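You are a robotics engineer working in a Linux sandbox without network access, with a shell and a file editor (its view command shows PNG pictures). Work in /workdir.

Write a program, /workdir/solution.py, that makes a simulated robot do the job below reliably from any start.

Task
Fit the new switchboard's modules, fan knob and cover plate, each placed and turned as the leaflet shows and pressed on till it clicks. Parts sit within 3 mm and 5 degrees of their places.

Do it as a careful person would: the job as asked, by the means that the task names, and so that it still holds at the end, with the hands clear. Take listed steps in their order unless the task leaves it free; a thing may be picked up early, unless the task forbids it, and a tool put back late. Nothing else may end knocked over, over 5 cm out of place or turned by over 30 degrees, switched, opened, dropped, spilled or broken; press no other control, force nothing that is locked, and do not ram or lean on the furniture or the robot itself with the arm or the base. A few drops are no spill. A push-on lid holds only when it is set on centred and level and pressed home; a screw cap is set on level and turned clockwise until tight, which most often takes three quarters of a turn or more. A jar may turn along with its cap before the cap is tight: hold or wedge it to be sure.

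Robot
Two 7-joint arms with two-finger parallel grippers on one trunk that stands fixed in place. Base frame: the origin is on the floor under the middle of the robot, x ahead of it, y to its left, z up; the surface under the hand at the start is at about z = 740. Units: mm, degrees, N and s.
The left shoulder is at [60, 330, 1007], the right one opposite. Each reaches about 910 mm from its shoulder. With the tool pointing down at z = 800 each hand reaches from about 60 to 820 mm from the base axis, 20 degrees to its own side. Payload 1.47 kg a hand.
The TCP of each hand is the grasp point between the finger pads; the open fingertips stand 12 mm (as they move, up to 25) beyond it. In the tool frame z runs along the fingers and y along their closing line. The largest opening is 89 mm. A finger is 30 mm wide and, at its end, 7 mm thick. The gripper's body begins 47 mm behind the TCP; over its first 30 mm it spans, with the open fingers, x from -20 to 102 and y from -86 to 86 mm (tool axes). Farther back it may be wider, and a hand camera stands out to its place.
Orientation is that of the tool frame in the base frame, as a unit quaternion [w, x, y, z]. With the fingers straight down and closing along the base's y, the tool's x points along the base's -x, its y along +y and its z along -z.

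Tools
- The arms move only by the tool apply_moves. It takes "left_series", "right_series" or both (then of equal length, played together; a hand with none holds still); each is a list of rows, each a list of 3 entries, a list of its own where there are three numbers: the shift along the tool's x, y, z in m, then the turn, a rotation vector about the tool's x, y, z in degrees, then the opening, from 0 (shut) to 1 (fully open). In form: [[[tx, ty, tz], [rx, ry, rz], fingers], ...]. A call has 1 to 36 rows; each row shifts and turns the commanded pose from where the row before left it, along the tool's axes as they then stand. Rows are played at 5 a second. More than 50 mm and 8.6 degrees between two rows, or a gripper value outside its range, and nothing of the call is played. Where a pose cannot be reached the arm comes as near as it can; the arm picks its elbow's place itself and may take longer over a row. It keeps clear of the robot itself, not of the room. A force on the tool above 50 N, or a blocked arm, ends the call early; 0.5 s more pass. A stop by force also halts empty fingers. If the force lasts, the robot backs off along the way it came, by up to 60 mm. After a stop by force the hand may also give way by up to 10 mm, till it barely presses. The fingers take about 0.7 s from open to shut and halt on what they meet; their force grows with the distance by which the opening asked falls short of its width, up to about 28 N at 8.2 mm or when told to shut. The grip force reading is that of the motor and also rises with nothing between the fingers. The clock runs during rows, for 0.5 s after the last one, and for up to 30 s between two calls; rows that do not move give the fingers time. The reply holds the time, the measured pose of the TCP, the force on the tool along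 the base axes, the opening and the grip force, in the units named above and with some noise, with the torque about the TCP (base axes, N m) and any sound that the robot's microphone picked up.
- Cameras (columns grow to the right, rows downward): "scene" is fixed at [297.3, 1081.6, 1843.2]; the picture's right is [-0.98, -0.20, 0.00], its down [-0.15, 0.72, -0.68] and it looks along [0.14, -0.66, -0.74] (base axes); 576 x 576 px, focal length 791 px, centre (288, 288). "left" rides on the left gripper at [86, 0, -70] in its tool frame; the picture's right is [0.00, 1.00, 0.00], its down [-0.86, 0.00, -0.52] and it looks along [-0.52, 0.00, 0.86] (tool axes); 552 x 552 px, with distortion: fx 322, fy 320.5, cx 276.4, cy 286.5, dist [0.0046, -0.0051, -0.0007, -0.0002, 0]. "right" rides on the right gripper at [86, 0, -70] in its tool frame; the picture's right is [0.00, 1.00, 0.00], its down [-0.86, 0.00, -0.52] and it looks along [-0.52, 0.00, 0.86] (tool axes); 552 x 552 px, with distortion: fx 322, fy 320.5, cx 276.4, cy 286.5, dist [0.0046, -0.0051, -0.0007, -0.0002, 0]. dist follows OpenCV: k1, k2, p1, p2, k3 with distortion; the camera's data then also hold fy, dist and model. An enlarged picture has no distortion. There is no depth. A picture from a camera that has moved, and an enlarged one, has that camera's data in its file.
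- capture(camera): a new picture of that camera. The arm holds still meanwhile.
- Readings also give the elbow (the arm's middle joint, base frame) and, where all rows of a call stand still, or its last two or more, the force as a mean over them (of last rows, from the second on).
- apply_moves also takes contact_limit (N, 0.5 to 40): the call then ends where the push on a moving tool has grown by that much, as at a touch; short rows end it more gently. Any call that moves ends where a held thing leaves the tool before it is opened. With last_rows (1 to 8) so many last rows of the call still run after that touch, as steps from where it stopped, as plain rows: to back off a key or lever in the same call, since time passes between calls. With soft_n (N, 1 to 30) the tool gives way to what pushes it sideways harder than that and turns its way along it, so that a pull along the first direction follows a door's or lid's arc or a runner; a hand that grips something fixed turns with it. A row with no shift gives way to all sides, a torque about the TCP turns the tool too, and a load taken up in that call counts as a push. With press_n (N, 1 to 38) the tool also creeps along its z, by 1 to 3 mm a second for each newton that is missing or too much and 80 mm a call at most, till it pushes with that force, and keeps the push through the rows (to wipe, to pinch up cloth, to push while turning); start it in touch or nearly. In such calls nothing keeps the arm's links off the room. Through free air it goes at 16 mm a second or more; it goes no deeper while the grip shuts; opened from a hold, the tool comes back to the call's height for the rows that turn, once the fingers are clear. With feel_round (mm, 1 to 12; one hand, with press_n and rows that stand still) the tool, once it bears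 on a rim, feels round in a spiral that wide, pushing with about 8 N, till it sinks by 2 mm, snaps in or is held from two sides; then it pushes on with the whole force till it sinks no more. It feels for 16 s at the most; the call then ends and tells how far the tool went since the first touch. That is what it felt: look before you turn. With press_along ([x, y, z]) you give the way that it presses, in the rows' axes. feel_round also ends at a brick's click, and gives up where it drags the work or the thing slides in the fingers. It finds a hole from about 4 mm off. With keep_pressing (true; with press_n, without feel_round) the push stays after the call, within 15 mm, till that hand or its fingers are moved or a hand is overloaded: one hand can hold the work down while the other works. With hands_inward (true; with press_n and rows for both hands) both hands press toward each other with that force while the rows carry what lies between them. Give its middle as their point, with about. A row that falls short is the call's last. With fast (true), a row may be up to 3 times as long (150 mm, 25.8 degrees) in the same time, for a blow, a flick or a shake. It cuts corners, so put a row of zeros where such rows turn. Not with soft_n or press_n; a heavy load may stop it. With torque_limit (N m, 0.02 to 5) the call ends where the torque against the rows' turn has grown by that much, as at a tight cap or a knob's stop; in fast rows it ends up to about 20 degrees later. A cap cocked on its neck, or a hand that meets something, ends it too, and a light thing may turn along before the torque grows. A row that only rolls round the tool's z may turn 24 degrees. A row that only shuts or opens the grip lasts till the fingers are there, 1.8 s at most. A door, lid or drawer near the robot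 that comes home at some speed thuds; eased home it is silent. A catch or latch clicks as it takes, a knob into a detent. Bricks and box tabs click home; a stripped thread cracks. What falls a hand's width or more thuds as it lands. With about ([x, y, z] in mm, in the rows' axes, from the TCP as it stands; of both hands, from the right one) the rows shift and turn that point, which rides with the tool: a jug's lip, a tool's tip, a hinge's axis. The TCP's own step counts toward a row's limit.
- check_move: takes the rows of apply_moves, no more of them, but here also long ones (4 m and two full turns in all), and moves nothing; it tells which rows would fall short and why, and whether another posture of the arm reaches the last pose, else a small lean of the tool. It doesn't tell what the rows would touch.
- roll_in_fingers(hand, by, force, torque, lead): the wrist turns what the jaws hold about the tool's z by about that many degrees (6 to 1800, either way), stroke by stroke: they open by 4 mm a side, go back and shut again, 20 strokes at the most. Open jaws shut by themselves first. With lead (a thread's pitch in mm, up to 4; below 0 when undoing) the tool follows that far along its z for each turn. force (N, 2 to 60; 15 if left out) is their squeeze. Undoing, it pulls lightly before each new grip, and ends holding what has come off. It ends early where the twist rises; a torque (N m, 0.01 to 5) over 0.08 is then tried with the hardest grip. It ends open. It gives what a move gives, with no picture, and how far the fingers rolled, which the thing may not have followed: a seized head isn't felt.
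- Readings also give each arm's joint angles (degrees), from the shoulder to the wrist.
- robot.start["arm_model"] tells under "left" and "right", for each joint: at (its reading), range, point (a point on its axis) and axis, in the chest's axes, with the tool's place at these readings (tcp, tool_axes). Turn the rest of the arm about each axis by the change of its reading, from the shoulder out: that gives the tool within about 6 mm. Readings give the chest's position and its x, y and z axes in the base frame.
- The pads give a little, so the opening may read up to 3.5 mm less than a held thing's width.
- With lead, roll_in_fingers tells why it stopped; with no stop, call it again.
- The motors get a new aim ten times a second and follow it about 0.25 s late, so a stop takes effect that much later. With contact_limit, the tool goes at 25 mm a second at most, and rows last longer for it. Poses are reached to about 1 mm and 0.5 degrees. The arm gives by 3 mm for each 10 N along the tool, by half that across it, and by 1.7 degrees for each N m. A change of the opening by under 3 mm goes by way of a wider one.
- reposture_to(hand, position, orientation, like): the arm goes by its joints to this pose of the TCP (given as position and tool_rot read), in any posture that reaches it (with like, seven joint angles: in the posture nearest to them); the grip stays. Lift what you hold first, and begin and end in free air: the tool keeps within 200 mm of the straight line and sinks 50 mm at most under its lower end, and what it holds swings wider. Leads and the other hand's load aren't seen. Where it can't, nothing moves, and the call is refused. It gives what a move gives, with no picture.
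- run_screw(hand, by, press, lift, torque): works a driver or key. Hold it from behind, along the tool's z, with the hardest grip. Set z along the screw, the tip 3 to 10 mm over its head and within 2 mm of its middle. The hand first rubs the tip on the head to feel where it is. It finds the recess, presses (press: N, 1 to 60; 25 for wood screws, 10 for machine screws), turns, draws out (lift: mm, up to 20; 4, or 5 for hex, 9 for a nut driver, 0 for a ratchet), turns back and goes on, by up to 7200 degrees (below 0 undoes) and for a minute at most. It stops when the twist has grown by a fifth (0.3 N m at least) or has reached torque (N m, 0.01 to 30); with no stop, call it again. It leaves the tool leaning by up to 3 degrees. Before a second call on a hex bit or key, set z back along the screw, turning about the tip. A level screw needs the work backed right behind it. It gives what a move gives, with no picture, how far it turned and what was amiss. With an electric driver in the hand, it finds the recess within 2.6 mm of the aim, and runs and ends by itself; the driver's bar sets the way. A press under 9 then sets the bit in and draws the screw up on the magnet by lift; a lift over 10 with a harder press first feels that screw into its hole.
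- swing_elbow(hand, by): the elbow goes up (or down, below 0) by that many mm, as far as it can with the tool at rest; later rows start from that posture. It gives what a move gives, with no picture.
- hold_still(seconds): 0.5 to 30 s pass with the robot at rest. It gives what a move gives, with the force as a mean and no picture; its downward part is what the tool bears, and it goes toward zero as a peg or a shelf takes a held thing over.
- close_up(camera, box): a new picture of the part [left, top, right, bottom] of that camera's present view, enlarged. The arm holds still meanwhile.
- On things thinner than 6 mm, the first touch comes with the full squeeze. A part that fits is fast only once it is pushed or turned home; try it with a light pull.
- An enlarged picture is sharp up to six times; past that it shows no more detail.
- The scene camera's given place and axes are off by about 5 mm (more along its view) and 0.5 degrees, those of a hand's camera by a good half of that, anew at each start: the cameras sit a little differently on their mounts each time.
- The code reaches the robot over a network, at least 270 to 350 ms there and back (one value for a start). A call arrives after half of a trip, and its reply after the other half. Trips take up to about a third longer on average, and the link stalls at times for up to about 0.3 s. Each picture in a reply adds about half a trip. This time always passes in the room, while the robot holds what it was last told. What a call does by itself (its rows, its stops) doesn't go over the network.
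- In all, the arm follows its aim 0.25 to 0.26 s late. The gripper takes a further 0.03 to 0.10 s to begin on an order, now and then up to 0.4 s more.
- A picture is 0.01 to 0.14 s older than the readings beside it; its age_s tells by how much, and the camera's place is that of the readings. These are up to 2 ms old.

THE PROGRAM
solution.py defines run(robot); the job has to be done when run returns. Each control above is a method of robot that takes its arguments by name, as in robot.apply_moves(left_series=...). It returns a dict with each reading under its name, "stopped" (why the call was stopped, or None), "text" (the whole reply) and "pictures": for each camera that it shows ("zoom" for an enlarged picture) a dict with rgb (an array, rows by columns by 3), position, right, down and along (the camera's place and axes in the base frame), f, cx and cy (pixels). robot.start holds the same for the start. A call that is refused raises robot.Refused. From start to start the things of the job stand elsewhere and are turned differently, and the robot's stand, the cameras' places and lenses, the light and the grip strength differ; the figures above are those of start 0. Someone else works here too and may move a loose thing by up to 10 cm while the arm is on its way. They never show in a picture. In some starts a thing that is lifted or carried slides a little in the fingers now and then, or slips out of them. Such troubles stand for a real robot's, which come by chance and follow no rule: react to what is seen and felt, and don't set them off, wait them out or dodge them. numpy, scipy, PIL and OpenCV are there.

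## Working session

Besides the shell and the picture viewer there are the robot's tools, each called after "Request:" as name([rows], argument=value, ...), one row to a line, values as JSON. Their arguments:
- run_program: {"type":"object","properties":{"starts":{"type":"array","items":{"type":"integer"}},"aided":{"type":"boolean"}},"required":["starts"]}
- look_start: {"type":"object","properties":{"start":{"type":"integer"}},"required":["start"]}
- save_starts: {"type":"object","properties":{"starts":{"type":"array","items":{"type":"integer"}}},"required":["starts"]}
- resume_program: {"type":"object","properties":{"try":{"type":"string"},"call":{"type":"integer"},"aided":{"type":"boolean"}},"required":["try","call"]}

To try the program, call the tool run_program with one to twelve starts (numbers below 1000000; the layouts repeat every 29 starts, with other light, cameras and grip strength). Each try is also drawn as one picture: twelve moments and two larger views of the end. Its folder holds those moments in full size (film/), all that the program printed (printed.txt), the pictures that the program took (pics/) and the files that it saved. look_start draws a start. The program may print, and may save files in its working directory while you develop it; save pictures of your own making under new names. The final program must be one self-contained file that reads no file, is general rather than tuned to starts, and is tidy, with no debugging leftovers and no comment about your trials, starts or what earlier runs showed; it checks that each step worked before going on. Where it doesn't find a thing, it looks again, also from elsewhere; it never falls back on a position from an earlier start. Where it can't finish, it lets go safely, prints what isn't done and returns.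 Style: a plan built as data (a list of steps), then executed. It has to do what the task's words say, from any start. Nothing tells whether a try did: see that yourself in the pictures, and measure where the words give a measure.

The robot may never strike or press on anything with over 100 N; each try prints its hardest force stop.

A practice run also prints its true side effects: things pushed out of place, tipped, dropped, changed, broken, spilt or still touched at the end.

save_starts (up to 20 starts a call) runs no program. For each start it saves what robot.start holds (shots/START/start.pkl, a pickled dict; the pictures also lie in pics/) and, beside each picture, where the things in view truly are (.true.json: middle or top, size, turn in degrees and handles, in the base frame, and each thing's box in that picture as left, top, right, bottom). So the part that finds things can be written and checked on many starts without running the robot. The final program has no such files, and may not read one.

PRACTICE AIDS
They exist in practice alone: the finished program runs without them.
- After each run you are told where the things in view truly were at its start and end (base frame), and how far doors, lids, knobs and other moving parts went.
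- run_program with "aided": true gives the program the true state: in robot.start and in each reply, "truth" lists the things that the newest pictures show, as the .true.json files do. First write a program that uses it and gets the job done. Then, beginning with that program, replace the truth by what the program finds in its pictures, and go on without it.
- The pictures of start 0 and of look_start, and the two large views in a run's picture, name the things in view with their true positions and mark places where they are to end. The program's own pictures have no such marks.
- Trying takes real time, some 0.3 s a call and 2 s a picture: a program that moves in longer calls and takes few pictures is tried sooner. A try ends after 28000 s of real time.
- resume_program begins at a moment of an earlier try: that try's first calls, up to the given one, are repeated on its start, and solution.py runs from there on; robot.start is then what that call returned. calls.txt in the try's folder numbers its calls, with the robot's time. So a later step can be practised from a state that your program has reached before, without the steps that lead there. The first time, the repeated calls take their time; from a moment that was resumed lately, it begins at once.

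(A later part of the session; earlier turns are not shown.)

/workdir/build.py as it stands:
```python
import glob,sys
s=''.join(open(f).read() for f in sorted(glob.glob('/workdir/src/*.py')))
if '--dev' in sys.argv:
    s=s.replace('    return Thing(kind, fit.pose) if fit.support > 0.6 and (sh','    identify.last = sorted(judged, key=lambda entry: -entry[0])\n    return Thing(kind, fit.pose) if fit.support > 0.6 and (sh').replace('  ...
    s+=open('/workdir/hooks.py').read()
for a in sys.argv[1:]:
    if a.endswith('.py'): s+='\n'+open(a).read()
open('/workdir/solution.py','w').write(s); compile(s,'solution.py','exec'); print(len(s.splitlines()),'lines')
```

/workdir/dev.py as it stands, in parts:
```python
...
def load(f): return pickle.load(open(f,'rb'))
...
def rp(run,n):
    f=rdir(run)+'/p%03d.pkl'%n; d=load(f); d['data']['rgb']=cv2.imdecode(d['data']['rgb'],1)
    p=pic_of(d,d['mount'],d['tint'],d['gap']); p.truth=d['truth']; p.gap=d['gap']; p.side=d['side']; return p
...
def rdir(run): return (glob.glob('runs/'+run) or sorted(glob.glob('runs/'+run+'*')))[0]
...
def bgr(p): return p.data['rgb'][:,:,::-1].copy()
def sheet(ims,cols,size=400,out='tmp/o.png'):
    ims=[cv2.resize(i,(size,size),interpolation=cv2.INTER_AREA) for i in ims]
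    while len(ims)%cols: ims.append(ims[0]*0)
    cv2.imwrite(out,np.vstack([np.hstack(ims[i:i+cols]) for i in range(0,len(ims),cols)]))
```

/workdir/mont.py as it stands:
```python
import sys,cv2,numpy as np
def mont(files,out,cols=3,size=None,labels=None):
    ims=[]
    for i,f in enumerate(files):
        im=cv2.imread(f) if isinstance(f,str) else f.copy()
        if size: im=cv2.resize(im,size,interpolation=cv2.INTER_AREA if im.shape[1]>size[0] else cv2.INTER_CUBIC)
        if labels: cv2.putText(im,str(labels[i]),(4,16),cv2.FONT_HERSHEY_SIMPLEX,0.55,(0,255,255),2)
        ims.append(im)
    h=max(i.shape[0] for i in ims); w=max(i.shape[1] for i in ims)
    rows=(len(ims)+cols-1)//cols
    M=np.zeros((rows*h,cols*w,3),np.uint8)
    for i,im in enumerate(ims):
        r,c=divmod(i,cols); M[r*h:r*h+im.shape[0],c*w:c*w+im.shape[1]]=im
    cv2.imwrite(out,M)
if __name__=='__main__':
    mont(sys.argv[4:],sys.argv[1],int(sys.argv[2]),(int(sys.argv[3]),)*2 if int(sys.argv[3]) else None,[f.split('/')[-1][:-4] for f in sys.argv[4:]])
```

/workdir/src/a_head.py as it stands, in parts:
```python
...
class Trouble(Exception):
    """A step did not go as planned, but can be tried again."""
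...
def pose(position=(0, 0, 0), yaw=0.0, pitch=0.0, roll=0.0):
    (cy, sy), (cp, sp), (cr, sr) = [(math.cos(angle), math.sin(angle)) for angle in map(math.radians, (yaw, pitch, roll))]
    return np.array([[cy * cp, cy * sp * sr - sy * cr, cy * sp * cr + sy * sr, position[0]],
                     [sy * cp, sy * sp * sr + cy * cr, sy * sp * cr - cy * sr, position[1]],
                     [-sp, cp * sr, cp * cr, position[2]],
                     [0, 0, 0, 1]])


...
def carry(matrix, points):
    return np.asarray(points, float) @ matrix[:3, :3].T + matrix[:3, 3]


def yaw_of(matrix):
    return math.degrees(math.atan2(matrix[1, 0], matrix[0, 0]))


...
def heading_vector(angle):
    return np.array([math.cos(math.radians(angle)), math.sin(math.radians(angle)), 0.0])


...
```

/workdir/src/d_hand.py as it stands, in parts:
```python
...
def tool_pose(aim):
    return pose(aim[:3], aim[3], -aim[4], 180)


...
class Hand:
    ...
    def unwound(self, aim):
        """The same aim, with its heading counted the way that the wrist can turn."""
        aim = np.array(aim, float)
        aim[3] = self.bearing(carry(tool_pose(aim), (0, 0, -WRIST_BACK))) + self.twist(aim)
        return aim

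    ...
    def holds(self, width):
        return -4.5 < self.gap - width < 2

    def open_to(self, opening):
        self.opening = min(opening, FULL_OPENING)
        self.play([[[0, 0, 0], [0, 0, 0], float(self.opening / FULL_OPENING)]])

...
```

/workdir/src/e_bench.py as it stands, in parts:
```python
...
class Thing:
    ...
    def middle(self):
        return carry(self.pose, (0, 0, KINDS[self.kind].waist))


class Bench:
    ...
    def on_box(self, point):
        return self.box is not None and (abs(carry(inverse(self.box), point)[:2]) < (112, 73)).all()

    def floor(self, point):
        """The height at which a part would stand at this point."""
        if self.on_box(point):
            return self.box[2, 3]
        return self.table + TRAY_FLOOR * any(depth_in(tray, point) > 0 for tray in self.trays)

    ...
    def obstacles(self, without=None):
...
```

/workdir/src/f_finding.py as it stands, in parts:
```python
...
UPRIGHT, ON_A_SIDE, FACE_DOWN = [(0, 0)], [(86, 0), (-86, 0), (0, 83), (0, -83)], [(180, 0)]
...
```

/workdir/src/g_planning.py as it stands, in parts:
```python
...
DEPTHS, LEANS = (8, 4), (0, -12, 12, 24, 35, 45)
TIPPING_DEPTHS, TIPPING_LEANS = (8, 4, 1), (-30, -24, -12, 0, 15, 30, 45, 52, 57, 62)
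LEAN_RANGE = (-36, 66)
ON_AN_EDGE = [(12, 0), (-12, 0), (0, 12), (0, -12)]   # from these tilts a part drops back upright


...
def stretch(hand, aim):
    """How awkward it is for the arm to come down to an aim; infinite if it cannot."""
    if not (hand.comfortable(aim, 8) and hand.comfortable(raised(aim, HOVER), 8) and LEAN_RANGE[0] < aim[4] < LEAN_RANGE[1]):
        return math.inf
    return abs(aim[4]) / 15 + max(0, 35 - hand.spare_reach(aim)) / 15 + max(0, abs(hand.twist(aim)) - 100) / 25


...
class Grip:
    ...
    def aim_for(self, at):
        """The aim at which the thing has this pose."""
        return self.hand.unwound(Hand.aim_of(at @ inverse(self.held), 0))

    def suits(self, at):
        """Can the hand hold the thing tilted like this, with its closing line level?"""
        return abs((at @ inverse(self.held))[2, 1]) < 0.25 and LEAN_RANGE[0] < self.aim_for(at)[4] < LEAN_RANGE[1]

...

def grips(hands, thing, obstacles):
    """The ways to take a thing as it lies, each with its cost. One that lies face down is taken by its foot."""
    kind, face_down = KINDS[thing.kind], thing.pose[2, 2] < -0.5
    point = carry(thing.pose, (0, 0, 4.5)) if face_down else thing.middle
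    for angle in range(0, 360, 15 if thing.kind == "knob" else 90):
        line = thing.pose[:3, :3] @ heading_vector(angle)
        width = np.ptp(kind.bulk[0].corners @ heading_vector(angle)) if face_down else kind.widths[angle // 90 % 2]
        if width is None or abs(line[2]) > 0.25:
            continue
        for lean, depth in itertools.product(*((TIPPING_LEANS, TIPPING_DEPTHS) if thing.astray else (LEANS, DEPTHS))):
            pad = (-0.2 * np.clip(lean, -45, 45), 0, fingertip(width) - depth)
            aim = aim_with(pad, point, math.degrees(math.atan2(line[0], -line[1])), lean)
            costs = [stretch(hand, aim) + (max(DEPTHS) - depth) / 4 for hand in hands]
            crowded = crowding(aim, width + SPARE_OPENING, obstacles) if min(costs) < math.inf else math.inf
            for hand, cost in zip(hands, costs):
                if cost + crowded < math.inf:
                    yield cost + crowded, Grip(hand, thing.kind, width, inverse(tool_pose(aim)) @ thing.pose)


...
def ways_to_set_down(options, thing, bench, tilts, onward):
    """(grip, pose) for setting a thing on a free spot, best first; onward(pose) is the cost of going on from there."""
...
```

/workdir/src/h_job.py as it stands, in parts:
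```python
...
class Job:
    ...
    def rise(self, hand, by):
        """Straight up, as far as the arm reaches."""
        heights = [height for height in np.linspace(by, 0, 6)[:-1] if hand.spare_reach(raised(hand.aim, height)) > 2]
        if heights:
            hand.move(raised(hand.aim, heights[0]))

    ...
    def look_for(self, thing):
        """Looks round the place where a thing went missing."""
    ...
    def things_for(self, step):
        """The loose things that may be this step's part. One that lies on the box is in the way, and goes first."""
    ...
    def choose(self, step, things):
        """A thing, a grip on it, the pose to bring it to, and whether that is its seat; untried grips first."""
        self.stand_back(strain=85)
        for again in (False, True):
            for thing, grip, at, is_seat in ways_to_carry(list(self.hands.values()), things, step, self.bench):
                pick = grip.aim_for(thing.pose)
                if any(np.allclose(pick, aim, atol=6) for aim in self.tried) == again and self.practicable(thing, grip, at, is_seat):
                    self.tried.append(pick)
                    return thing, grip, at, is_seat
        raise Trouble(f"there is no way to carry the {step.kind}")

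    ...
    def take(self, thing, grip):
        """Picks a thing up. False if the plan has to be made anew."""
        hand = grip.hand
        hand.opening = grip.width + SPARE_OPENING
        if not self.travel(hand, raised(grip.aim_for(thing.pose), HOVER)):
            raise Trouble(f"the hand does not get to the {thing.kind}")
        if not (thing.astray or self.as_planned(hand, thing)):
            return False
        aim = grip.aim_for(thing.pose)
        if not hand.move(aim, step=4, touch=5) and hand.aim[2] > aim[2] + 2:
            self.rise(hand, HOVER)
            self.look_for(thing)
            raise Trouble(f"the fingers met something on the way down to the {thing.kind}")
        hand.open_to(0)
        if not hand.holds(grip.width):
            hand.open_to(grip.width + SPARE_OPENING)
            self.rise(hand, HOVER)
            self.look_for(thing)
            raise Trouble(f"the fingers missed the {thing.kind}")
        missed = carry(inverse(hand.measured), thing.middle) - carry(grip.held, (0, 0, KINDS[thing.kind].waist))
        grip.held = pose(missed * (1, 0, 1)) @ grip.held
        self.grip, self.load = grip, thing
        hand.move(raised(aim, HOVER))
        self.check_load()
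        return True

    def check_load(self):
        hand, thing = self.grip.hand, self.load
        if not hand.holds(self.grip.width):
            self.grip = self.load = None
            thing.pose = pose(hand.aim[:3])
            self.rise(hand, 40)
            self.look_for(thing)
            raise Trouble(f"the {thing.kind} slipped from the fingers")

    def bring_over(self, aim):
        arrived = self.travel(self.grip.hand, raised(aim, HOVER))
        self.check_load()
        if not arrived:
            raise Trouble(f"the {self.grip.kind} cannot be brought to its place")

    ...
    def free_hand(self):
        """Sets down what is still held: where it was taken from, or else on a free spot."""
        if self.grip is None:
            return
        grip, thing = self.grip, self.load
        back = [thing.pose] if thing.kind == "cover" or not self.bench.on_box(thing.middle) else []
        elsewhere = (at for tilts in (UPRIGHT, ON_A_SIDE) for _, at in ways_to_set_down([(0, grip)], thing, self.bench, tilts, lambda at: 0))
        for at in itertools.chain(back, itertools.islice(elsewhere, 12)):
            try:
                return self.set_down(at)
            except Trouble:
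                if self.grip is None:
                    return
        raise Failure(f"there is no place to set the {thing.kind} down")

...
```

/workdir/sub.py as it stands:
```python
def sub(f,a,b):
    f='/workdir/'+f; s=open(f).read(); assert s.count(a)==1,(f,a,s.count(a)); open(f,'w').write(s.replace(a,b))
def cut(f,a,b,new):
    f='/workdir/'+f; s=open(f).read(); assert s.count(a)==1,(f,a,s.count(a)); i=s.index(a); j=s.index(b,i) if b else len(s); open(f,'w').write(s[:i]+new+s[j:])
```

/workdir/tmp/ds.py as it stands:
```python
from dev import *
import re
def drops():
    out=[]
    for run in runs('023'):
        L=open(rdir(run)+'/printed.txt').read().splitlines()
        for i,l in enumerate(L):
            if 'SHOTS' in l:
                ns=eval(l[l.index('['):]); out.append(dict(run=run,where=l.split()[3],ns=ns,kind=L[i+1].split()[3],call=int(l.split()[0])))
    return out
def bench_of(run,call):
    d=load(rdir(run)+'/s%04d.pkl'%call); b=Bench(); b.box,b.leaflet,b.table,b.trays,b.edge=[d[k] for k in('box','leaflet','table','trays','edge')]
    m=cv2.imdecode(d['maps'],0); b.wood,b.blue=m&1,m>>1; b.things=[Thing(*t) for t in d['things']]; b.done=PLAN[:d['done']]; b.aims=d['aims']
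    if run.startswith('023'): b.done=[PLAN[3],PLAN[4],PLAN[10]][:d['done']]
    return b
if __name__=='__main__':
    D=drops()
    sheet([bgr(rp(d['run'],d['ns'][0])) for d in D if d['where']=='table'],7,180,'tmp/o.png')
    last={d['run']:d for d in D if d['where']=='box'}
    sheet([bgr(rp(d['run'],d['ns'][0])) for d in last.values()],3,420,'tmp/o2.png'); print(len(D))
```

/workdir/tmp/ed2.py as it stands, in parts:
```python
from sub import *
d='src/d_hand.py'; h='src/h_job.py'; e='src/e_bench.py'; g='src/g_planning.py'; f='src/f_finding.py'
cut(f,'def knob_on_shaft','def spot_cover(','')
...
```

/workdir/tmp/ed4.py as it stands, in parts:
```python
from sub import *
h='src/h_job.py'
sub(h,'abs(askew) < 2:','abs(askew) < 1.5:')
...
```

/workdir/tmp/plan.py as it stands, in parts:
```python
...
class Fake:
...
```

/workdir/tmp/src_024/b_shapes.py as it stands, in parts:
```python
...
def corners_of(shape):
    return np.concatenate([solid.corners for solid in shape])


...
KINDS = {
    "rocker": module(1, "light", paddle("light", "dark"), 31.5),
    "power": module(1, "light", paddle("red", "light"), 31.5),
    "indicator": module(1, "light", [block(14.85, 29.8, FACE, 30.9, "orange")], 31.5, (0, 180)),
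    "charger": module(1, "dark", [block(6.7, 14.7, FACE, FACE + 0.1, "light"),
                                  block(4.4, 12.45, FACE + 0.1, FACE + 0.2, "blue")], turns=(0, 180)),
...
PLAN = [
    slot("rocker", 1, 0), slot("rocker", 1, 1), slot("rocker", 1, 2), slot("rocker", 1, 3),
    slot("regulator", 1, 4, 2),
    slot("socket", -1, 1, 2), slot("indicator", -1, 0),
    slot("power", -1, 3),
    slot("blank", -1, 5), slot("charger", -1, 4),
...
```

View /workdir/tmp/o.png

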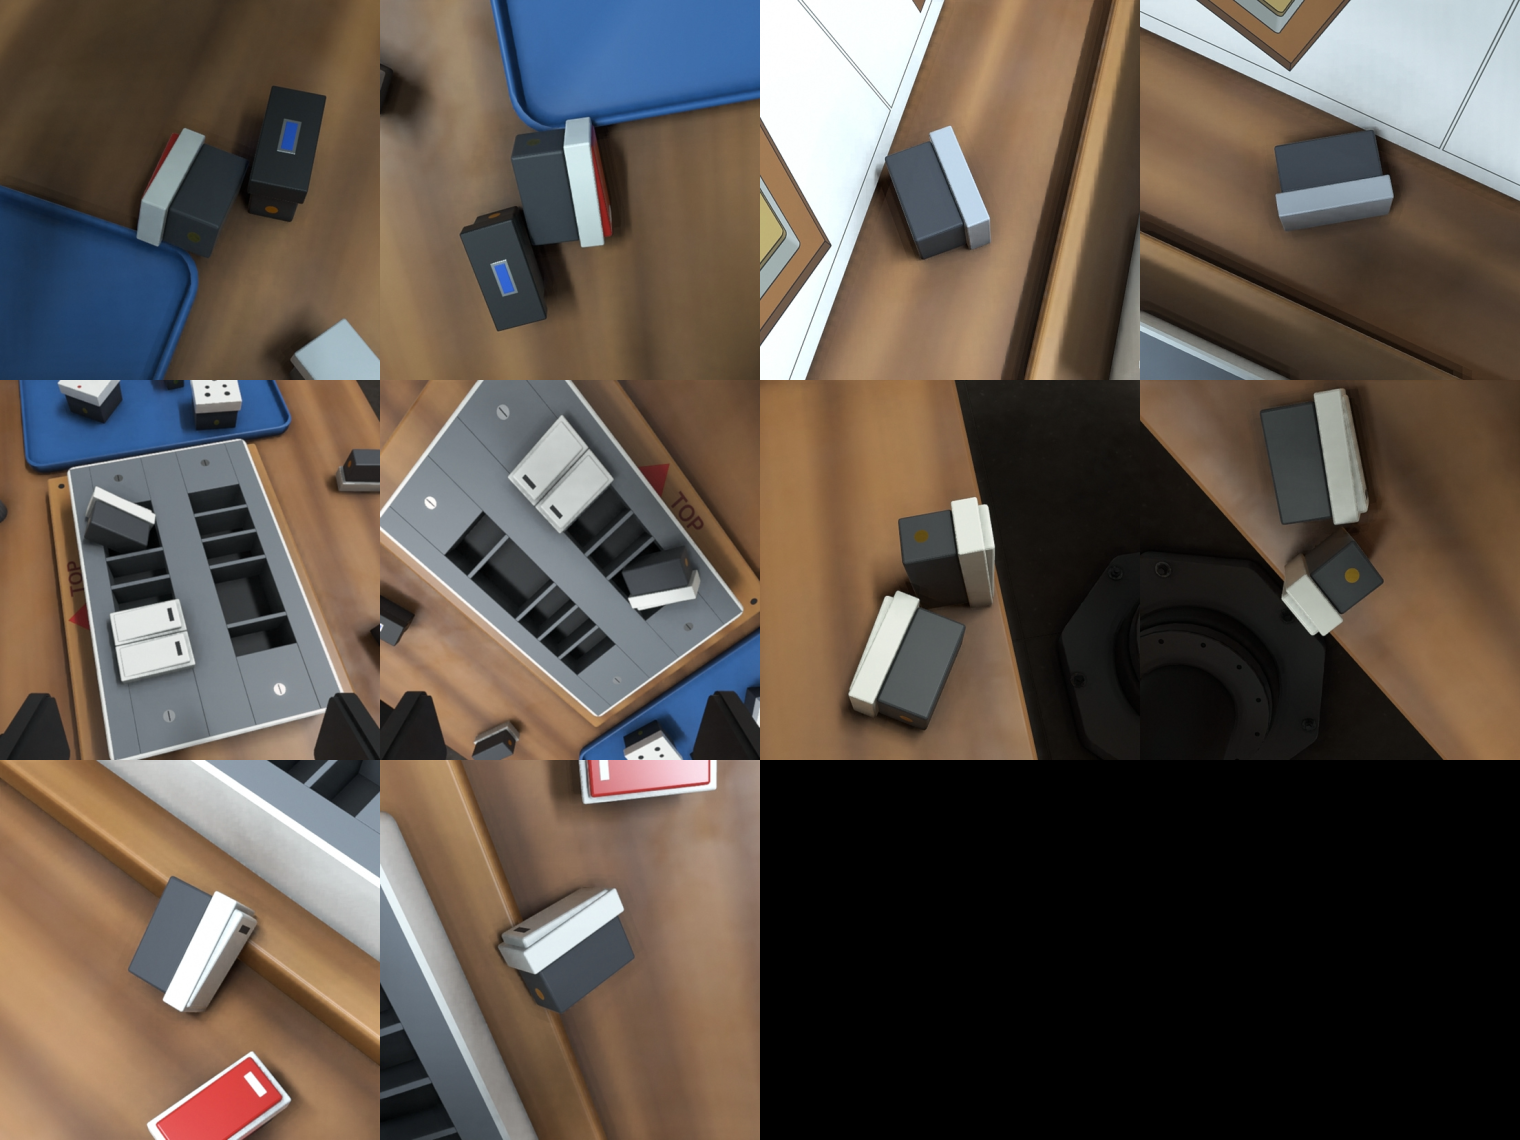

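```bash
cd /workdir && cat > tmp/p3.py <<'E'
import sys; sys.path.insert(0,'tmp')
from ds import *
from plan import Fake
st=load('shots/0/start.pkl')
def last(run): return int(sorted(glob.glob(rdir(run)+'/s0*.pkl'))[-1][-8:-4])
for run in sys.argv[1:]:
    run,*c=run.split(':'); call=int(c[0]) if c else last(run)
    job=Job(Fake(st)); b=job.bench=bench_of(run,call); t0=time.process_time()
    for t in b.things: t.astray=t.pose[2,2]<0.99 or bool(b.on_box(t.middle))
    def park(h): h.aim=h.unwound((380,h.shoulder[1]*1.4,1020,0,15)); h.commanded=tool_pose(h.aim); h.parked=True
    job.park=park; job.stand_back=lambda **k:None; job.survey=job.look_closer=lambda *a:None
    for h in job.hands.values(): park(h)
    step=PLAN[len(b.done)]; o=''; job.tried=[]
    T=job.things_for(step)
    print(run,call,[(t.kind,t.middle.round(),t.pose[2,:3].round(2),len(list(grips(list(job.hands.values()),t,b.obstacles())))) for t in T])
    for _ in range(7):
        try: thing,grip,to,seat=job.choose(step,T)
        except Trouble: o+=' NOWAY'; break
        a=grip.aim_for(thing.pose)
        o+='\n   '+thing.kind[:3]+' %s w%d %s>%s t%.0f'%(grip.hand.side[0],grip.width,a.round(),grip.aim_for(to).round(),math.degrees(math.acos(min(1,to[2,2]))))
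        if seat: break
        thing.pose=to if to[2,2]<.9 or to[2,2]>.999 else pose((*to[:2,3],b.floor(to[:3,3])),yaw_of(to)); thing.astray=to[2,2]<.9
    print(o,'%.0fs'%(time.process_time()-t0),flush=True)
E
./py tmp/p3.py 028_start255 028_start258 028_start259 028_start262 028_start263; cat > tmp/v28.py <<'E'
from dev import *
ims=[bgr(rp('028_start262',n)) for n in (37,38,39)]+[bgr(rp('028_start258',n)) for n in (53,54,57)]
sheet(ims,3,420)
E
./py tmp/v28.py
```

```text
028_start255 523 [('power', array([ 472., -289.,  758.]), array([-0.96,  0.25,  0.11]), 0)]
 NOWAY 1s
028_start258 272 [('blank', array([805.,   6., 752.]), array([-1.  ,  0.01,  0.08]), 0)]
 NOWAY 1s
028_start259 298 [('rocker', array([615.,   4., 798.]), array([ 0.93, -0.34, -0.16]), 0)]
 NOWAY 1s
028_start262 333 [('rocker', array([583., 285., 756.]), array([-0.98,  0.14,  0.17]), 0)]
 NOWAY 1s
028_start263 342 [('rocker', array([572.,   0., 759.]), array([ 0.93, -0.32,  0.19]), 0)]
 NOWAY 1s
```

View /workdir/tmp/o.png

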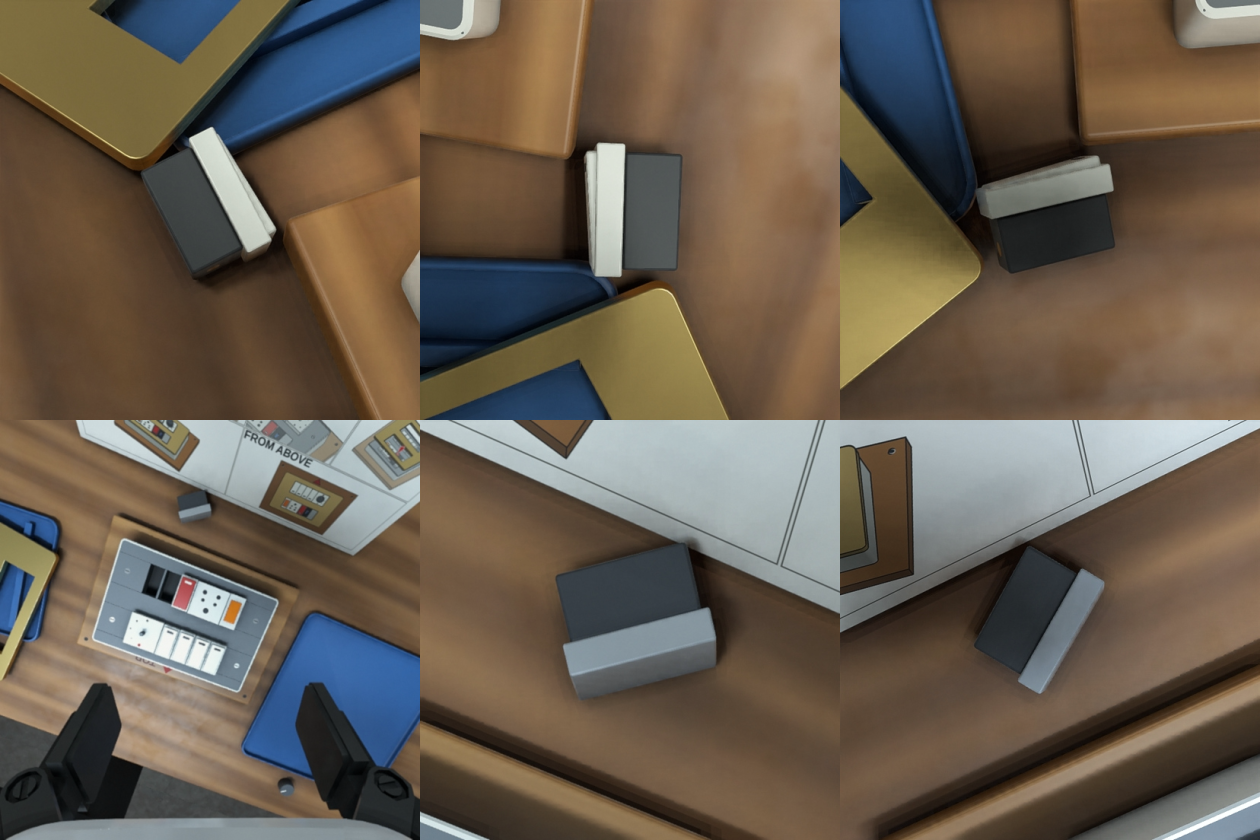

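```bash
cd /workdir && rm -rf tmp/src_028 && cp -r src tmp/src_028 && cat sub.py && cat > tmp/ed1.py <<'E'
from sub import *
G='src/g_planning.py'; J='src/h_job.py'
sub(G,'''LEAN_RANGE = (-36, 66)
''','''LEAN_RANGE = (-36, 66)
SLANT = 0.42   # the steepest slope of a line along which level fingers can still close
''')
sub(G,"[2, 1]) < 0.25 and LEAN","[2, 1]) < SLANT and LEAN")
cut(G,'def grips(hands','        for lean, depth in','''def pinches(thing):
    """(point, line, width) for the places where fingers can close on a thing. One that lies face down is taken by its foot."""
    kind, face_down = KINDS[thing.kind], thing.pose[2, 2] < -0.5
    point = carry(thing.pose, (0, 0, 4.5)) if face_down else thing.middle
    for angle in range(0, 360, 15 if thing.kind == "knob" else 90):
        width = np.ptp(kind.bulk[0].corners @ heading_vector(angle)) if face_down else kind.widths[angle // 90 % 2]
        yield point, thing.pose[:3, :3] @ heading_vector(angle), width
    height = corners_of(kind.bulk)[:, 2].max()
    for side in (-1, 1):
        yield carry(thing.pose, (0, 0, height / 2)) + (0, 0, 4), side * thing.pose[:3, 2], height


def grips(hands, thing, obstacles):
    """The ways to take a thing as it lies, each with its cost."""
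    for point, line, width in pinches(thing):
        if width is None or abs(line[2]) > SLANT:
            continue
''')
sub(G,"costs = [stretch(hand, aim) + (max(DEPTHS) - depth) / 4 for","costs = [stretch(hand, aim) + (max(DEPTHS) - depth) / 4 + 10 * abs(line[2]) for")
sub(J,'''        raise Trouble(f"there is no way to carry the {step.kind}")''','''        self.look_for(things[0])
        raise Trouble(f"there is no way to carry the {step.kind}")''')
sub(J,'''        if not hand.holds(grip.width):
            hand.open_to(grip.width + SPARE''','''        if not (hand.holds(grip.width) or (thing.astray and hand.gap > 10)):
            hand.open_to(grip.width + SPARE''')
cut(J,'    def check_load','    def bring_over','''    def check_load(self):
        hand, thing = self.grip.hand, self.load
        if hand.holds(self.grip.width):
            return
        if hand.gap > 10:
            self.grip.width, thing.astray = hand.gap, thing.kind != "cover"
            raise Trouble(f"the {thing.kind} has turned in the fingers")
        self.grip = self.load = None
        thing.pose = pose(hand.aim[:3])
        self.rise(hand, 40)
        self.look_for(thing)
        raise Trouble(f"the {thing.kind} slipped from the fingers")

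''')
cut(J,'        """Sets down what is still held','            try:\n                return self.set_down','''        """Sets down what is still held: where it was taken from if it stood well there, or else on a free spot."""
        if self.grip is None:
            return
        grip, thing = self.grip, self.load
        stood_well = thing.kind == "cover" or not (thing.astray or self.bench.on_box(thing.middle))
        elsewhere = (at for tilts in (UPRIGHT, ON_A_SIDE, FACE_DOWN)
                     for _, at in ways_to_set_down([(0, grip)], thing, self.bench, tilts, lambda at: 0))
        for at in itertools.chain([thing.pose] * stood_well, itertools.islice(elsewhere, 12)):
''')
E
./py tmp/ed1.py && sed -i 's/job.survey=job.look_closer=lambda \*a:None/job.survey=job.look_closer=job.look_for=lambda *a:None/' tmp/p3.py tmp/plan.py && ./py tmp/p3.py 028_start255 028_start258 028_start259 028_start262 028_start263
```

```text
def sub(f,a,b):
    f='/workdir/'+f; s=open(f).read(); assert s.count(a)==1,(f,a,s.count(a)); open(f,'w').write(s.replace(a,b))
def cut(f,a,b,new):
    f='/workdir/'+f; s=open(f).read(); assert s.count(a)==1,(f,a,s.count(a)); i=s.index(a); j=s.index(b,i) if b else len(s); open(f,'w').write(s[:i]+new+s[j:])
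028_start255 523 [('power', array([ 472., -289.,  758.]), array([-0.96,  0.25,  0.11]), 139)]

   pow r w44 [ 475. -289.  775.    1.  -30.]>[ 533. -148.  773.   16.   54.] t0
   pow l w44 [ 548. -144.  784.   30.   -0.]>[526.  94. 814.   9.  -0.] t0 3s
028_start258 272 [('blank', array([805.,   6., 752.]), array([-1.  ,  0.01,  0.08]), 0)]
 NOWAY 1s
028_start259 298 [('rocker', array([615.,   4., 798.]), array([ 0.93, -0.34, -0.16]), 57)]

   roc r w31 [619.  12. 824. -21.  -0.]>[430.  32. 773.  93. -20.] t86
   roc r w44 [447.  24. 771.   0. -12.]>[380.  63. 773.  90.  62.] t12
   roc r w44 [380.  76. 780.  90.   0.]>[613.  69. 816.  91.   0.] t0 6s
028_start262 333 [('rocker', array([583., 285., 756.]), array([-0.98,  0.14,  0.17]), 44)]

   roc l w31 [574. 282. 776. -84. -12.]>[522. 222. 771. -91.  -4.] t86
   roc l w44 [531. 220. 770.  -0. -12.]>[503. 136. 773.  -0.  62.] t12
   roc l w44 [516. 136. 780.  -0.  -0.]>[730. 113. 814. -91.  -0.] t0 6s
028_start263 342 [('rocker', array([572.,   0., 759.]), array([ 0.93, -0.32,  0.19]), 57)]

   roc l w31 [569.   9. 779.  11.  15.]>[523. -65. 771. -34.  -4.] t86
   roc r w44 [512. -74. 768.  60.  52.]>[ 618. -180.  777.  -30.  -34.] t0
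   roc l w44 [ 603. -172.  785.  -30.   12.]>[718.  44. 814. -89.  12.] t0 5s
```

```bash
cd /workdir && (OMP_NUM_THREADS=1 ./py tmp/plan.py 0 3 7 10 14 18 22 26 2>&1 | cut -c1-230) && cat tmp/end.py && python3 build.py --dev tmp/x7.py
```

```text
0 [586.  72.] rock:l4/0 rock:l4/0 rock:r4/0 rock:r4/0 regu:r4/0 sock:r4/0 indi:r4/0 powe:r4/0 blan:r4/0 char:r4/0 knob:r2/0 cove:l2/0 5s
3 [615.  76.] rock:l4/0 rock:l4/12 rock:r4/-12 rock:l4/34 regu:r4/0 sock:r4/12>r4/0 indi:r4/0 powe:l4/0 blan:r4/0 char:r4/0 knob:r2/0 cove:l2/0 7s
7 [679.  80.] rock:l4/12 rock:r4/11 rock:r4/11 rock:r4/12 regu:r4/0s sock:r4/24>l4/0 indi:r4/34 powe:r2/24s blan:r4/11 char:l4/0 knob:r2/0 cove:l2/0 6s
10 [640. 106.] rock:r2/35 rock:r4/35 rock:r4/24 rock:r2/11>l4/0 regu:r4/-12 sock:r4/12 indi:l4/0 powe:l4/0 blan:l4/0 char:r4/0 knob:l2/0 cove:l2/0 6s
14 [630.  65.] rock:l4/0 rock:r4/24 rock:r4/12 rock:r4/-12 regu:r4/0 sock:r4/0 indi:r2/0 powe:r4/0 blan:r4/0 char:r4/0 knob:l2/12s cove:l2/0 4s
18 [644. 161.] rock:l4/0 rock:l4/0 rock:l4/35 rock:r4/0>l4/0 regu:l4/12 sock:l4/0 indi:l4/0 powe:r4/52s>l4/0 blan:r4/0 char:r2/12>l4/0 knob:r2/12s>l2/0 cove:l2/0 14s
22 [638.  18.] rock:l4/0 rock:r4/12 rock:r4/12 rock:r4/11 regu:r4/0 sock:r4/0 indi:r4/12 powe:r4/0 blan:r4/0 char:r4/12 knob:r2/0 cove:l2/0 4s
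26 [665. -38.] rock:r4/0 rock:r4/0 rock:r4/0 rock:r4/12 regu:r4/0 sock:r4/0 indi:r4/0 powe:r4/12 blan:r2/11 char:r4/12 knob:r2/0 cove:l2/0 5s
"""End state of runs from the last truth in the pictures + log summary."""
import re,glob,sys
for f in sorted((g for p in sys.argv[1:] for g in glob.glob('runs/%s_*/printed.txt'%p))):
    L=open(f).read()
    ev=[l for l in L.splitlines() if re.search('Trying again|Stopped|Error|popped|DROP|examine|in mouth.*None|heard: .*pop$|FEEL|LOOK FOR|fitted',l)]
    print(f[5:-12],'relays',L.count('RELAY'),re.findall('real.*',L)); 
    for l in ev[:14]: print('    ',re.sub(' +',' ',l)[:130])
1817 lines
```

Request:
run_program(starts=[283,284,286,287,288,289,291,292,293,294], aided=true)

```text
start 283: the program ran to its end; ended at 1357 s after 627 calls; force stops 0; side effects: none; picture: runs/029_start283/film.png
truly, at the start (base frame, mm): grid box middle [638.0, 18.0, 767.0], turned -91.0 degrees; rocker module middle [780.0, -80.0, 756.0], turned -164.0 degrees; rocker module middle [447.0, -89.0, 756.0], turned 62.0 degrees; rocker module middle [620.0, -376.0, 760.0], turned -161.0 degrees; rocker module middle [433.0, -428.0, 756.0], turned 61.0 degrees; regulator module middle [699.0, -200.0, 764.0], turned -94.0 degrees; indicator module middle [771.0, -444.0, 756.0], turned -80.0 degrees; socket module middle [616.0, -485.0, 755.0], turned -95.0 degrees; power module middle [688.0, -267.0, 760.0], turned -139.0 degrees; charger module middle [789.0, -279.0, 755.0], turned -136.0 degrees; blank module middle [519.0, -206.0, 759.0], turned -173.0 degrees; fan knob middle [440.0, -167.0, 747.0], turned -17.0 degrees; cover plate middle [581.0, 354.0, 756.0], turned 169.0 degrees; cover tray middle [559.0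, 316.0, 746.0], turned -89.0 degrees; module tray middle [615.0, -290.0, 745.0], turned -90.0 degrees
truly, at the end (base frame, mm): grid box middle [638.0, 18.0, 767.0], turned -91.0 degrees; rocker module middle [673.0, 6.0, 790.0], turned -90.0 degrees; rocker module middle [673.0, 73.0, 790.0], turned -91.0 degrees; rocker module middle [673.0, 51.0, 790.0], turned -91.0 degrees; rocker module middle [673.0, 28.0, 790.0], turned -91.0 degrees; regulator module middle [672.0, -28.0, 794.0], turned -91.0 degrees; indicator module middle [604.0, 74.0, 790.0], turned -91.0 degrees; socket module middle [604.0, 41.0, 789.0], turned -91.0 degrees; power module middle [604.0, 7.0, 790.0], turned -91.0 degrees; charger module middle [603.0, -16.0, 789.0], turned -91.0 degrees; blank module middle [603.0, -38.0, 789.0], turned -91.0 degrees; fan knob middle [635.0, -27.0, 807.0], turned -89.0 degrees; cover plate middle [581.0, 354.0, 756.0], turned 169.0 degrees; cover tray middle [559.0, 316.0, 746.0], turned -89.0 degrees; module tray middle [615.0, -290.0, 745.0], turned -90.0 degrees
een.
626 1352.5    wound left [ 122.   42. -155.  144.   28.   65.  -47.]
627 1356.8    unwound left [ -7. -40. -16. 145.  -5.  59. -19.]
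Not fitted: knob, cover.
...................................................................................................
...................................................................................................
...................................................................................................
...................................................................................................
...................................................................................................
...................................................................................................
...................................................................................................
...................................................................................................
...................................................................................................
...................................................................................................
...................................................................................................
...................................................................................................
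...................................................................................................
...................................................................................................
...................................................................................................
...................................................................................................
...................................................................................................
...................................................................................................
...................................................................................................
...................................................................................................
...................................................................................................
...................................................................................................
...................................................................................................
real 2248 s, cpu 386 s, 132 pictures

start 284: the program ran to its end; ended at 820 s after 399 calls; force stops 0; side effects: none; picture: runs/029_start284/film.png
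truly, at the start (base frame, mm): grid box middle [510.0, 127.0, 767.0], turned 9.0 degrees; rocker module middle [496.0, -89.0, 760.0], turned -91.0 degrees; rocker module middle [384.0, -63.0, 756.0], turned -37.0 degrees; rocker module middle [740.0, -128.0, 756.0], turned 20.0 degrees; rocker module middle [600.0, -357.0, 756.0], turned -179.0 degrees; regulator module middle [669.0, -50.0, 764.0], turned -94.0 degrees; indicator module middle [565.0, -120.0, 760.0], turned -172.0 degrees; socket module middle [563.0, -196.0, 759.0], turned 168.0 degrees; power module middle [522.0, -354.0, 756.0], turned 75.0 degrees; charger module middle [444.0, -309.0, 755.0], turned -2.0 degrees; blank module middle [385.0, -234.0, 755.0], turned 55.0 degrees; fan knob middle [640.0, -131.0, 751.0], turned 45.0 degrees; cover plate middle [556.0, 576.0, 756.0], turned -53.0 degrees; module tray middle [585.0, -140.0, 745.0], turned -90.0 degrees
truly, at the end (base frame, mm): grid box middle [510.0, 127.0, 767.0], turned 9.0 degrees; rocker module middle [472.0, 155.0, 790.0], turned 9.0 degrees; rocker module middle [449.0, 152.0, 790.0], turned 9.0 degrees; rocker module middle [516.0, 162.0, 790.0], turned 9.0 degrees; rocker module middle [494.0, 159.0, 790.0], turned 9.0 degrees; regulator module middle [549.0, 168.0, 794.0], turned 9.0 degrees; indicator module middle [460.0, 83.0, 790.0], turned 9.0 degrees; socket module middle [493.0, 89.0, 789.0], turned 9.0 degrees; power module middle [527.0, 94.0, 790.0], turned 9.0 degrees; charger module middle [549.0, 98.0, 789.0], turned 9.0 degrees; blank module middle [571.0, 101.0, 789.0], turned 9.0 degrees; fan knob middle [549.0, 168.0, 811.0], turned 9.0 degrees; cover plate middle [510.0, 127.0, 798.0], turned 9.0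 degrees; cover tray middle [570.0, 517.0, 746.0], turned -69.0 degrees
7 817.6   9.1   0. ] off [ 0.  -0.9  9.3 -0.1  0. ] F [ 0.4 -0.1  0.6] gap 0.1 heard: snap 
397  816.3    pressed cover above 0.3 {'snap': 1}
All parts are fitted.
...................................................................................................
...................................................................................................
...................................................................................................
...................................................................................................
...................................................................................................
...................................................................................................
...................................................................................................
...................................................................................................
...................................................................................................
...................................................................................................
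...................................................................................................
...................................................................................................
...................................................................................................
...................................................................................................
...................................................................................................
...................................................................................................
...................................................................................................
...................................................................................................
...................................................................................................
...................................................................................................
...................................................................................................
...................................................................................................
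...................................................................................................
real 1364 s, cpu 155 s, 73 pictures

start 286: the program ran to its end; ended at 1058 s after 432 calls; force stops 0; side effects: none; picture: runs/029_start286/film.png
truly, at the start (base frame, mm): grid box middle [655.0, 91.0, 767.0], turned -170.0 degrees; rocker module middle [641.0, -156.0, 760.0], turned -68.0 degrees; rocker module middle [628.0, -388.0, 756.0], turned 122.0 degrees; rocker module middle [543.0, -72.0, 756.0], turned 85.0 degrees; rocker module middle [560.0, -258.0, 760.0], turned -8.0 degrees; regulator module middle [650.0, -227.0, 764.0], turned 158.0 degrees; indicator module middle [703.0, -282.0, 760.0], turned 1.0 degrees; socket module middle [647.0, -294.0, 759.0], turned 88.0 degrees; power module middle [617.0, -92.0, 756.0], turned 62.0 degrees; charger module middle [763.0, -283.0, 759.0], turned -146.0 degrees; blank module middle [494.0, -337.0, 755.0], turned 7.0 degrees; fan knob middle [829.0, -147.0, 747.0], turned -116.0 degrees; cover plate middle [706.0, 357.0, 755.0], turned 5.0 degrees; cover tray middle [664.0, 401.0, 746.0], turned -87.0 degrees
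truly, at the end (base frame, mm): grid box middle [655.0, 91.0, 767.0], turned -170.0 degrees; rocker module middle [672.0, 59.0, 790.0], turned -170.0 degrees; rocker module middle [717.0, 67.0, 790.0], turned -170.0 degrees; rocker module middle [131.0, 116.0, 57.0], turned 124.0 degrees; rocker module middle [695.0, 63.0, 790.0], turned -170.0 degrees; regulator module middle [650.0, -227.0, 764.0], turned 158.0 degrees; indicator module middle [703.0, -282.0, 760.0], turned 1.0 degrees; socket module middle [647.0, -294.0, 759.0], turned 88.0 degrees; power module middle [616.0, -91.0, 756.0], turned 66.0 degrees; charger module middle [763.0, -283.0, 759.0], turned -146.0 degrees; blank module middle [494.0, -337.0, 755.0], turned 7.0 degrees; fan knob middle [829.0, -147.0, 747.0], turned -116.0 degrees; cover plate middle [706.0, 357.0, 755.0], turned 5.0 degrees; cover tray middle [664.0, 401.0, 746.0], turned -87.0 degrees
.  72.  11.]
432 1058.0    unwound left [ -7. -39. -16. 145.  -5.  58. -19.]
Not fitted: rocker, regulator, socket, indicator, power, blank, charger, knob, cover.
...................................................................................................
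...................................................................................................
...................................................................................................
...................................................................................................
...................................................................................................
...................................................................................................
...................................................................................................
...................................................................................................
...................................................................................................
...................................................................................................
...................................................................................................
...................................................................................................
...................................................................................................
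...................................................................................................
...................................................................................................
...................................................................................................
...................................................................................................
...................................................................................................
...................................................................................................
...................................................................................................
...................................................................................................
...................................................................................................
...................................................................................................
real 1965 s, cpu 401 s, 104 pictures

start 287: the program ran to its end; ended at 1621 s after 824 calls; force stops 0; side effects: none; picture: runs/029_start287/film.png
truly, at the start (base frame, mm): grid box middle [665.0, -38.0, 767.0], turned 92.0 degrees; rocker module middle [790.0, -299.0, 756.0], turned -8.0 degrees; rocker module middle [427.0, -109.0, 756.0], turned 134.0 degrees; rocker module middle [437.0, -173.0, 756.0], turned 130.0 degrees; rocker module middle [628.0, -311.0, 760.0], turned -5.0 degrees; regulator module middle [699.0, -250.0, 764.0], turned -94.0 degrees; indicator module middle [521.0, -540.0, 756.0], turned 85.0 degrees; socket module middle [616.0, -421.0, 759.0], turned -160.0 degrees; power module middle [477.0, -20.0, 756.0], turned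 8.0 degrees; charger module middle [510.0, -368.0, 759.0], turned -90.0 degrees; blank module middle [791.0, -425.0, 755.0], turned 106.0 degrees; fan knob middle [447.0, -320.0, 747.0], turned 36.0 degrees; cover plate middle [574.0, 252.0, 755.0], turned 173.0 degrees; module tray middle [615.0, -340.0, 745.0], turned -90.0 degrees; cover tray middle [615.0, 302.0, 746.0], turned -85.0 degrees
truly, at the end (base frame, mm): grid box middle [665.0, -38.0, 767.0], turned 92.0 degrees; rocker module middle [602.0, -349.0, 755.0], turned 125.0 degrees; rocker module middle [534.0, 124.0, 756.0], turned 151.0 degrees; rocker module middle [464.0, 106.0, 756.0], turned 1.0 degrees; rocker module middle [698.0, 19.0, 790.0], turned -88.0 degrees; regulator module middle [699.0, -250.0, 764.0], turned -94.0 degrees; indicator module middle [521.0, -540.0, 756.0], turned 85.0 degrees; socket module middle [616.0, -421.0, 759.0], turned -160.0 degrees; charger module middle [510.0, -368.0, 759.0], turned -90.0 degrees; blank module middle [791.0, -425.0, 755.0], turned 106.0 degrees; fan knob middle [447.0, -320.0, 747.0], turned 36.0 degrees; cover plate middle [574.0, 252.0, 755.0], turned 173.0 degrees; module tray middle [615.0, -340.0, 745.0], turned -90.0 degrees; cover tray middle [615.0, 302.0, 746.0], turned -85.0 degrees
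truly, parts that move: pink mailer right inner wall turns from 90 (shut) to 0 (open) degrees: 0 at the start, 0 to 0 on the way, 0 at the end
1 gap 50.5 
Stopped: the rocker could not be fitted.
Not fitted: rocker, rocker, rocker, rocker, regulator, socket, indicator, power, blank, charger, knob, cover.
...................................................................................................
...................................................................................................
...................................................................................................
...................................................................................................
...................................................................................................
...................................................................................................
...................................................................................................
...................................................................................................
...................................................................................................
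...................................................................................................
...................................................................................................
...................................................................................................
...................................................................................................
...................................................................................................
...................................................................................................
...................................................................................................
...................................................................................................
...................................................................................................
...................................................................................................
...................................................................................................
...................................................................................................
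...................................................................................................
...................................................................................................
real 2693 s, cpu 376 s, 193 pictures

start 288: the program ran to its end; ended at 1600 s after 626 calls; force stops 0; side effects: none; picture: runs/029_start288/film.png
truly, at the start (base frame, mm): grid box middle [579.0, 57.0, 767.0], turned -89.0 degrees; rocker module middle [385.0, 27.0, 756.0], turned -85.0 degrees; rocker module middle [667.0, -475.0, 756.0], turned 23.0 degrees; rocker module middle [501.0, -424.0, 756.0], turned -85.0 degrees; rocker module middle [681.0, -231.0, 760.0], turned -175.0 degrees; regulator module middle [622.0, -191.0, 764.0], turned -37.0 degrees; indicator module middle [539.0, -217.0, 760.0], turned -173.0 degrees; socket module middle [506.0, -149.0, 759.0], turned 174.0 degrees; power module middle [626.0, -259.0, 760.0], turned 129.0 degrees; charger module middle [425.0, 130.0, 755.0], turned 12.0 degrees; blank module middle [390.0, -266.0, 755.0], turned 140.0 degrees; fan knob middle [738.0, -74.0, 747.0], turned 71.0 degrees; cover plate middle [509.0, 454.0, 756.0], turned -89.0 degrees; module tray middle [565.0, -240.0, 745.0], turned -90.0 degrees; cover tray middle [492.0, 362.0, 746.0], turned -85.0 degrees
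truly, at the end (base frame, mm): grid box middle [579.0, 57.0, 767.0], turned -89.0 degrees; rocker module middle [546.0, 87.0, 800.0], turned -89.0 degrees; rocker module middle [613.0, 69.0, 790.0], turned -89.0 degrees; rocker module middle [613.0, 91.0, 790.0], turned -89.0 degrees; rocker module middle [613.0, 114.0, 790.0], turned -89.0 degrees; regulator module middle [622.0, -191.0, 764.0], turned -37.0 degrees; indicator module middle [537.0, -218.0, 760.0], turned 179.0 degrees; socket module middle [506.0, -149.0, 759.0], turned 174.0 degrees; power module middle [626.0, -259.0, 760.0], turned 129.0 degrees; charger module middle [425.0, 130.0, 755.0], turned 12.0 degrees; fan knob middle [738.0, -74.0, 747.0], turned 71.0 degrees; cover plate middle [509.0, 454.0, 756.0], turned -89.0 degrees; module tray middle [565.0, -240.0, 745.0], turned -90.0 degrees; cover tray middle [492.0, 362.0, 746.0], turned -85.0 degrees; switchboard leaflet middle [886.0, 70.0, 873.0], turned -93.0 degrees
~~~~~~~~~~~~^^
Refused: row 1 steps farther than a row can; nothing moved
...................................................................................................
...................................................................................................
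...................................................................................................
...................................................................................................
...................................................................................................
...................................................................................................
...................................................................................................
...................................................................................................
...................................................................................................
...................................................................................................
...................................................................................................
...................................................................................................
...................................................................................................
...................................................................................................
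...................................................................................................
...................................................................................................
...................................................................................................
...................................................................................................
...................................................................................................
...................................................................................................
...................................................................................................
...................................................................................................
...................................................................................................
real 2728 s, cpu 650 s, 187 pictures

start 289: the program ran to its end; ended at 1267 s after 635 calls; force stops 0; side effects: none; picture: runs/029_start289/film.png
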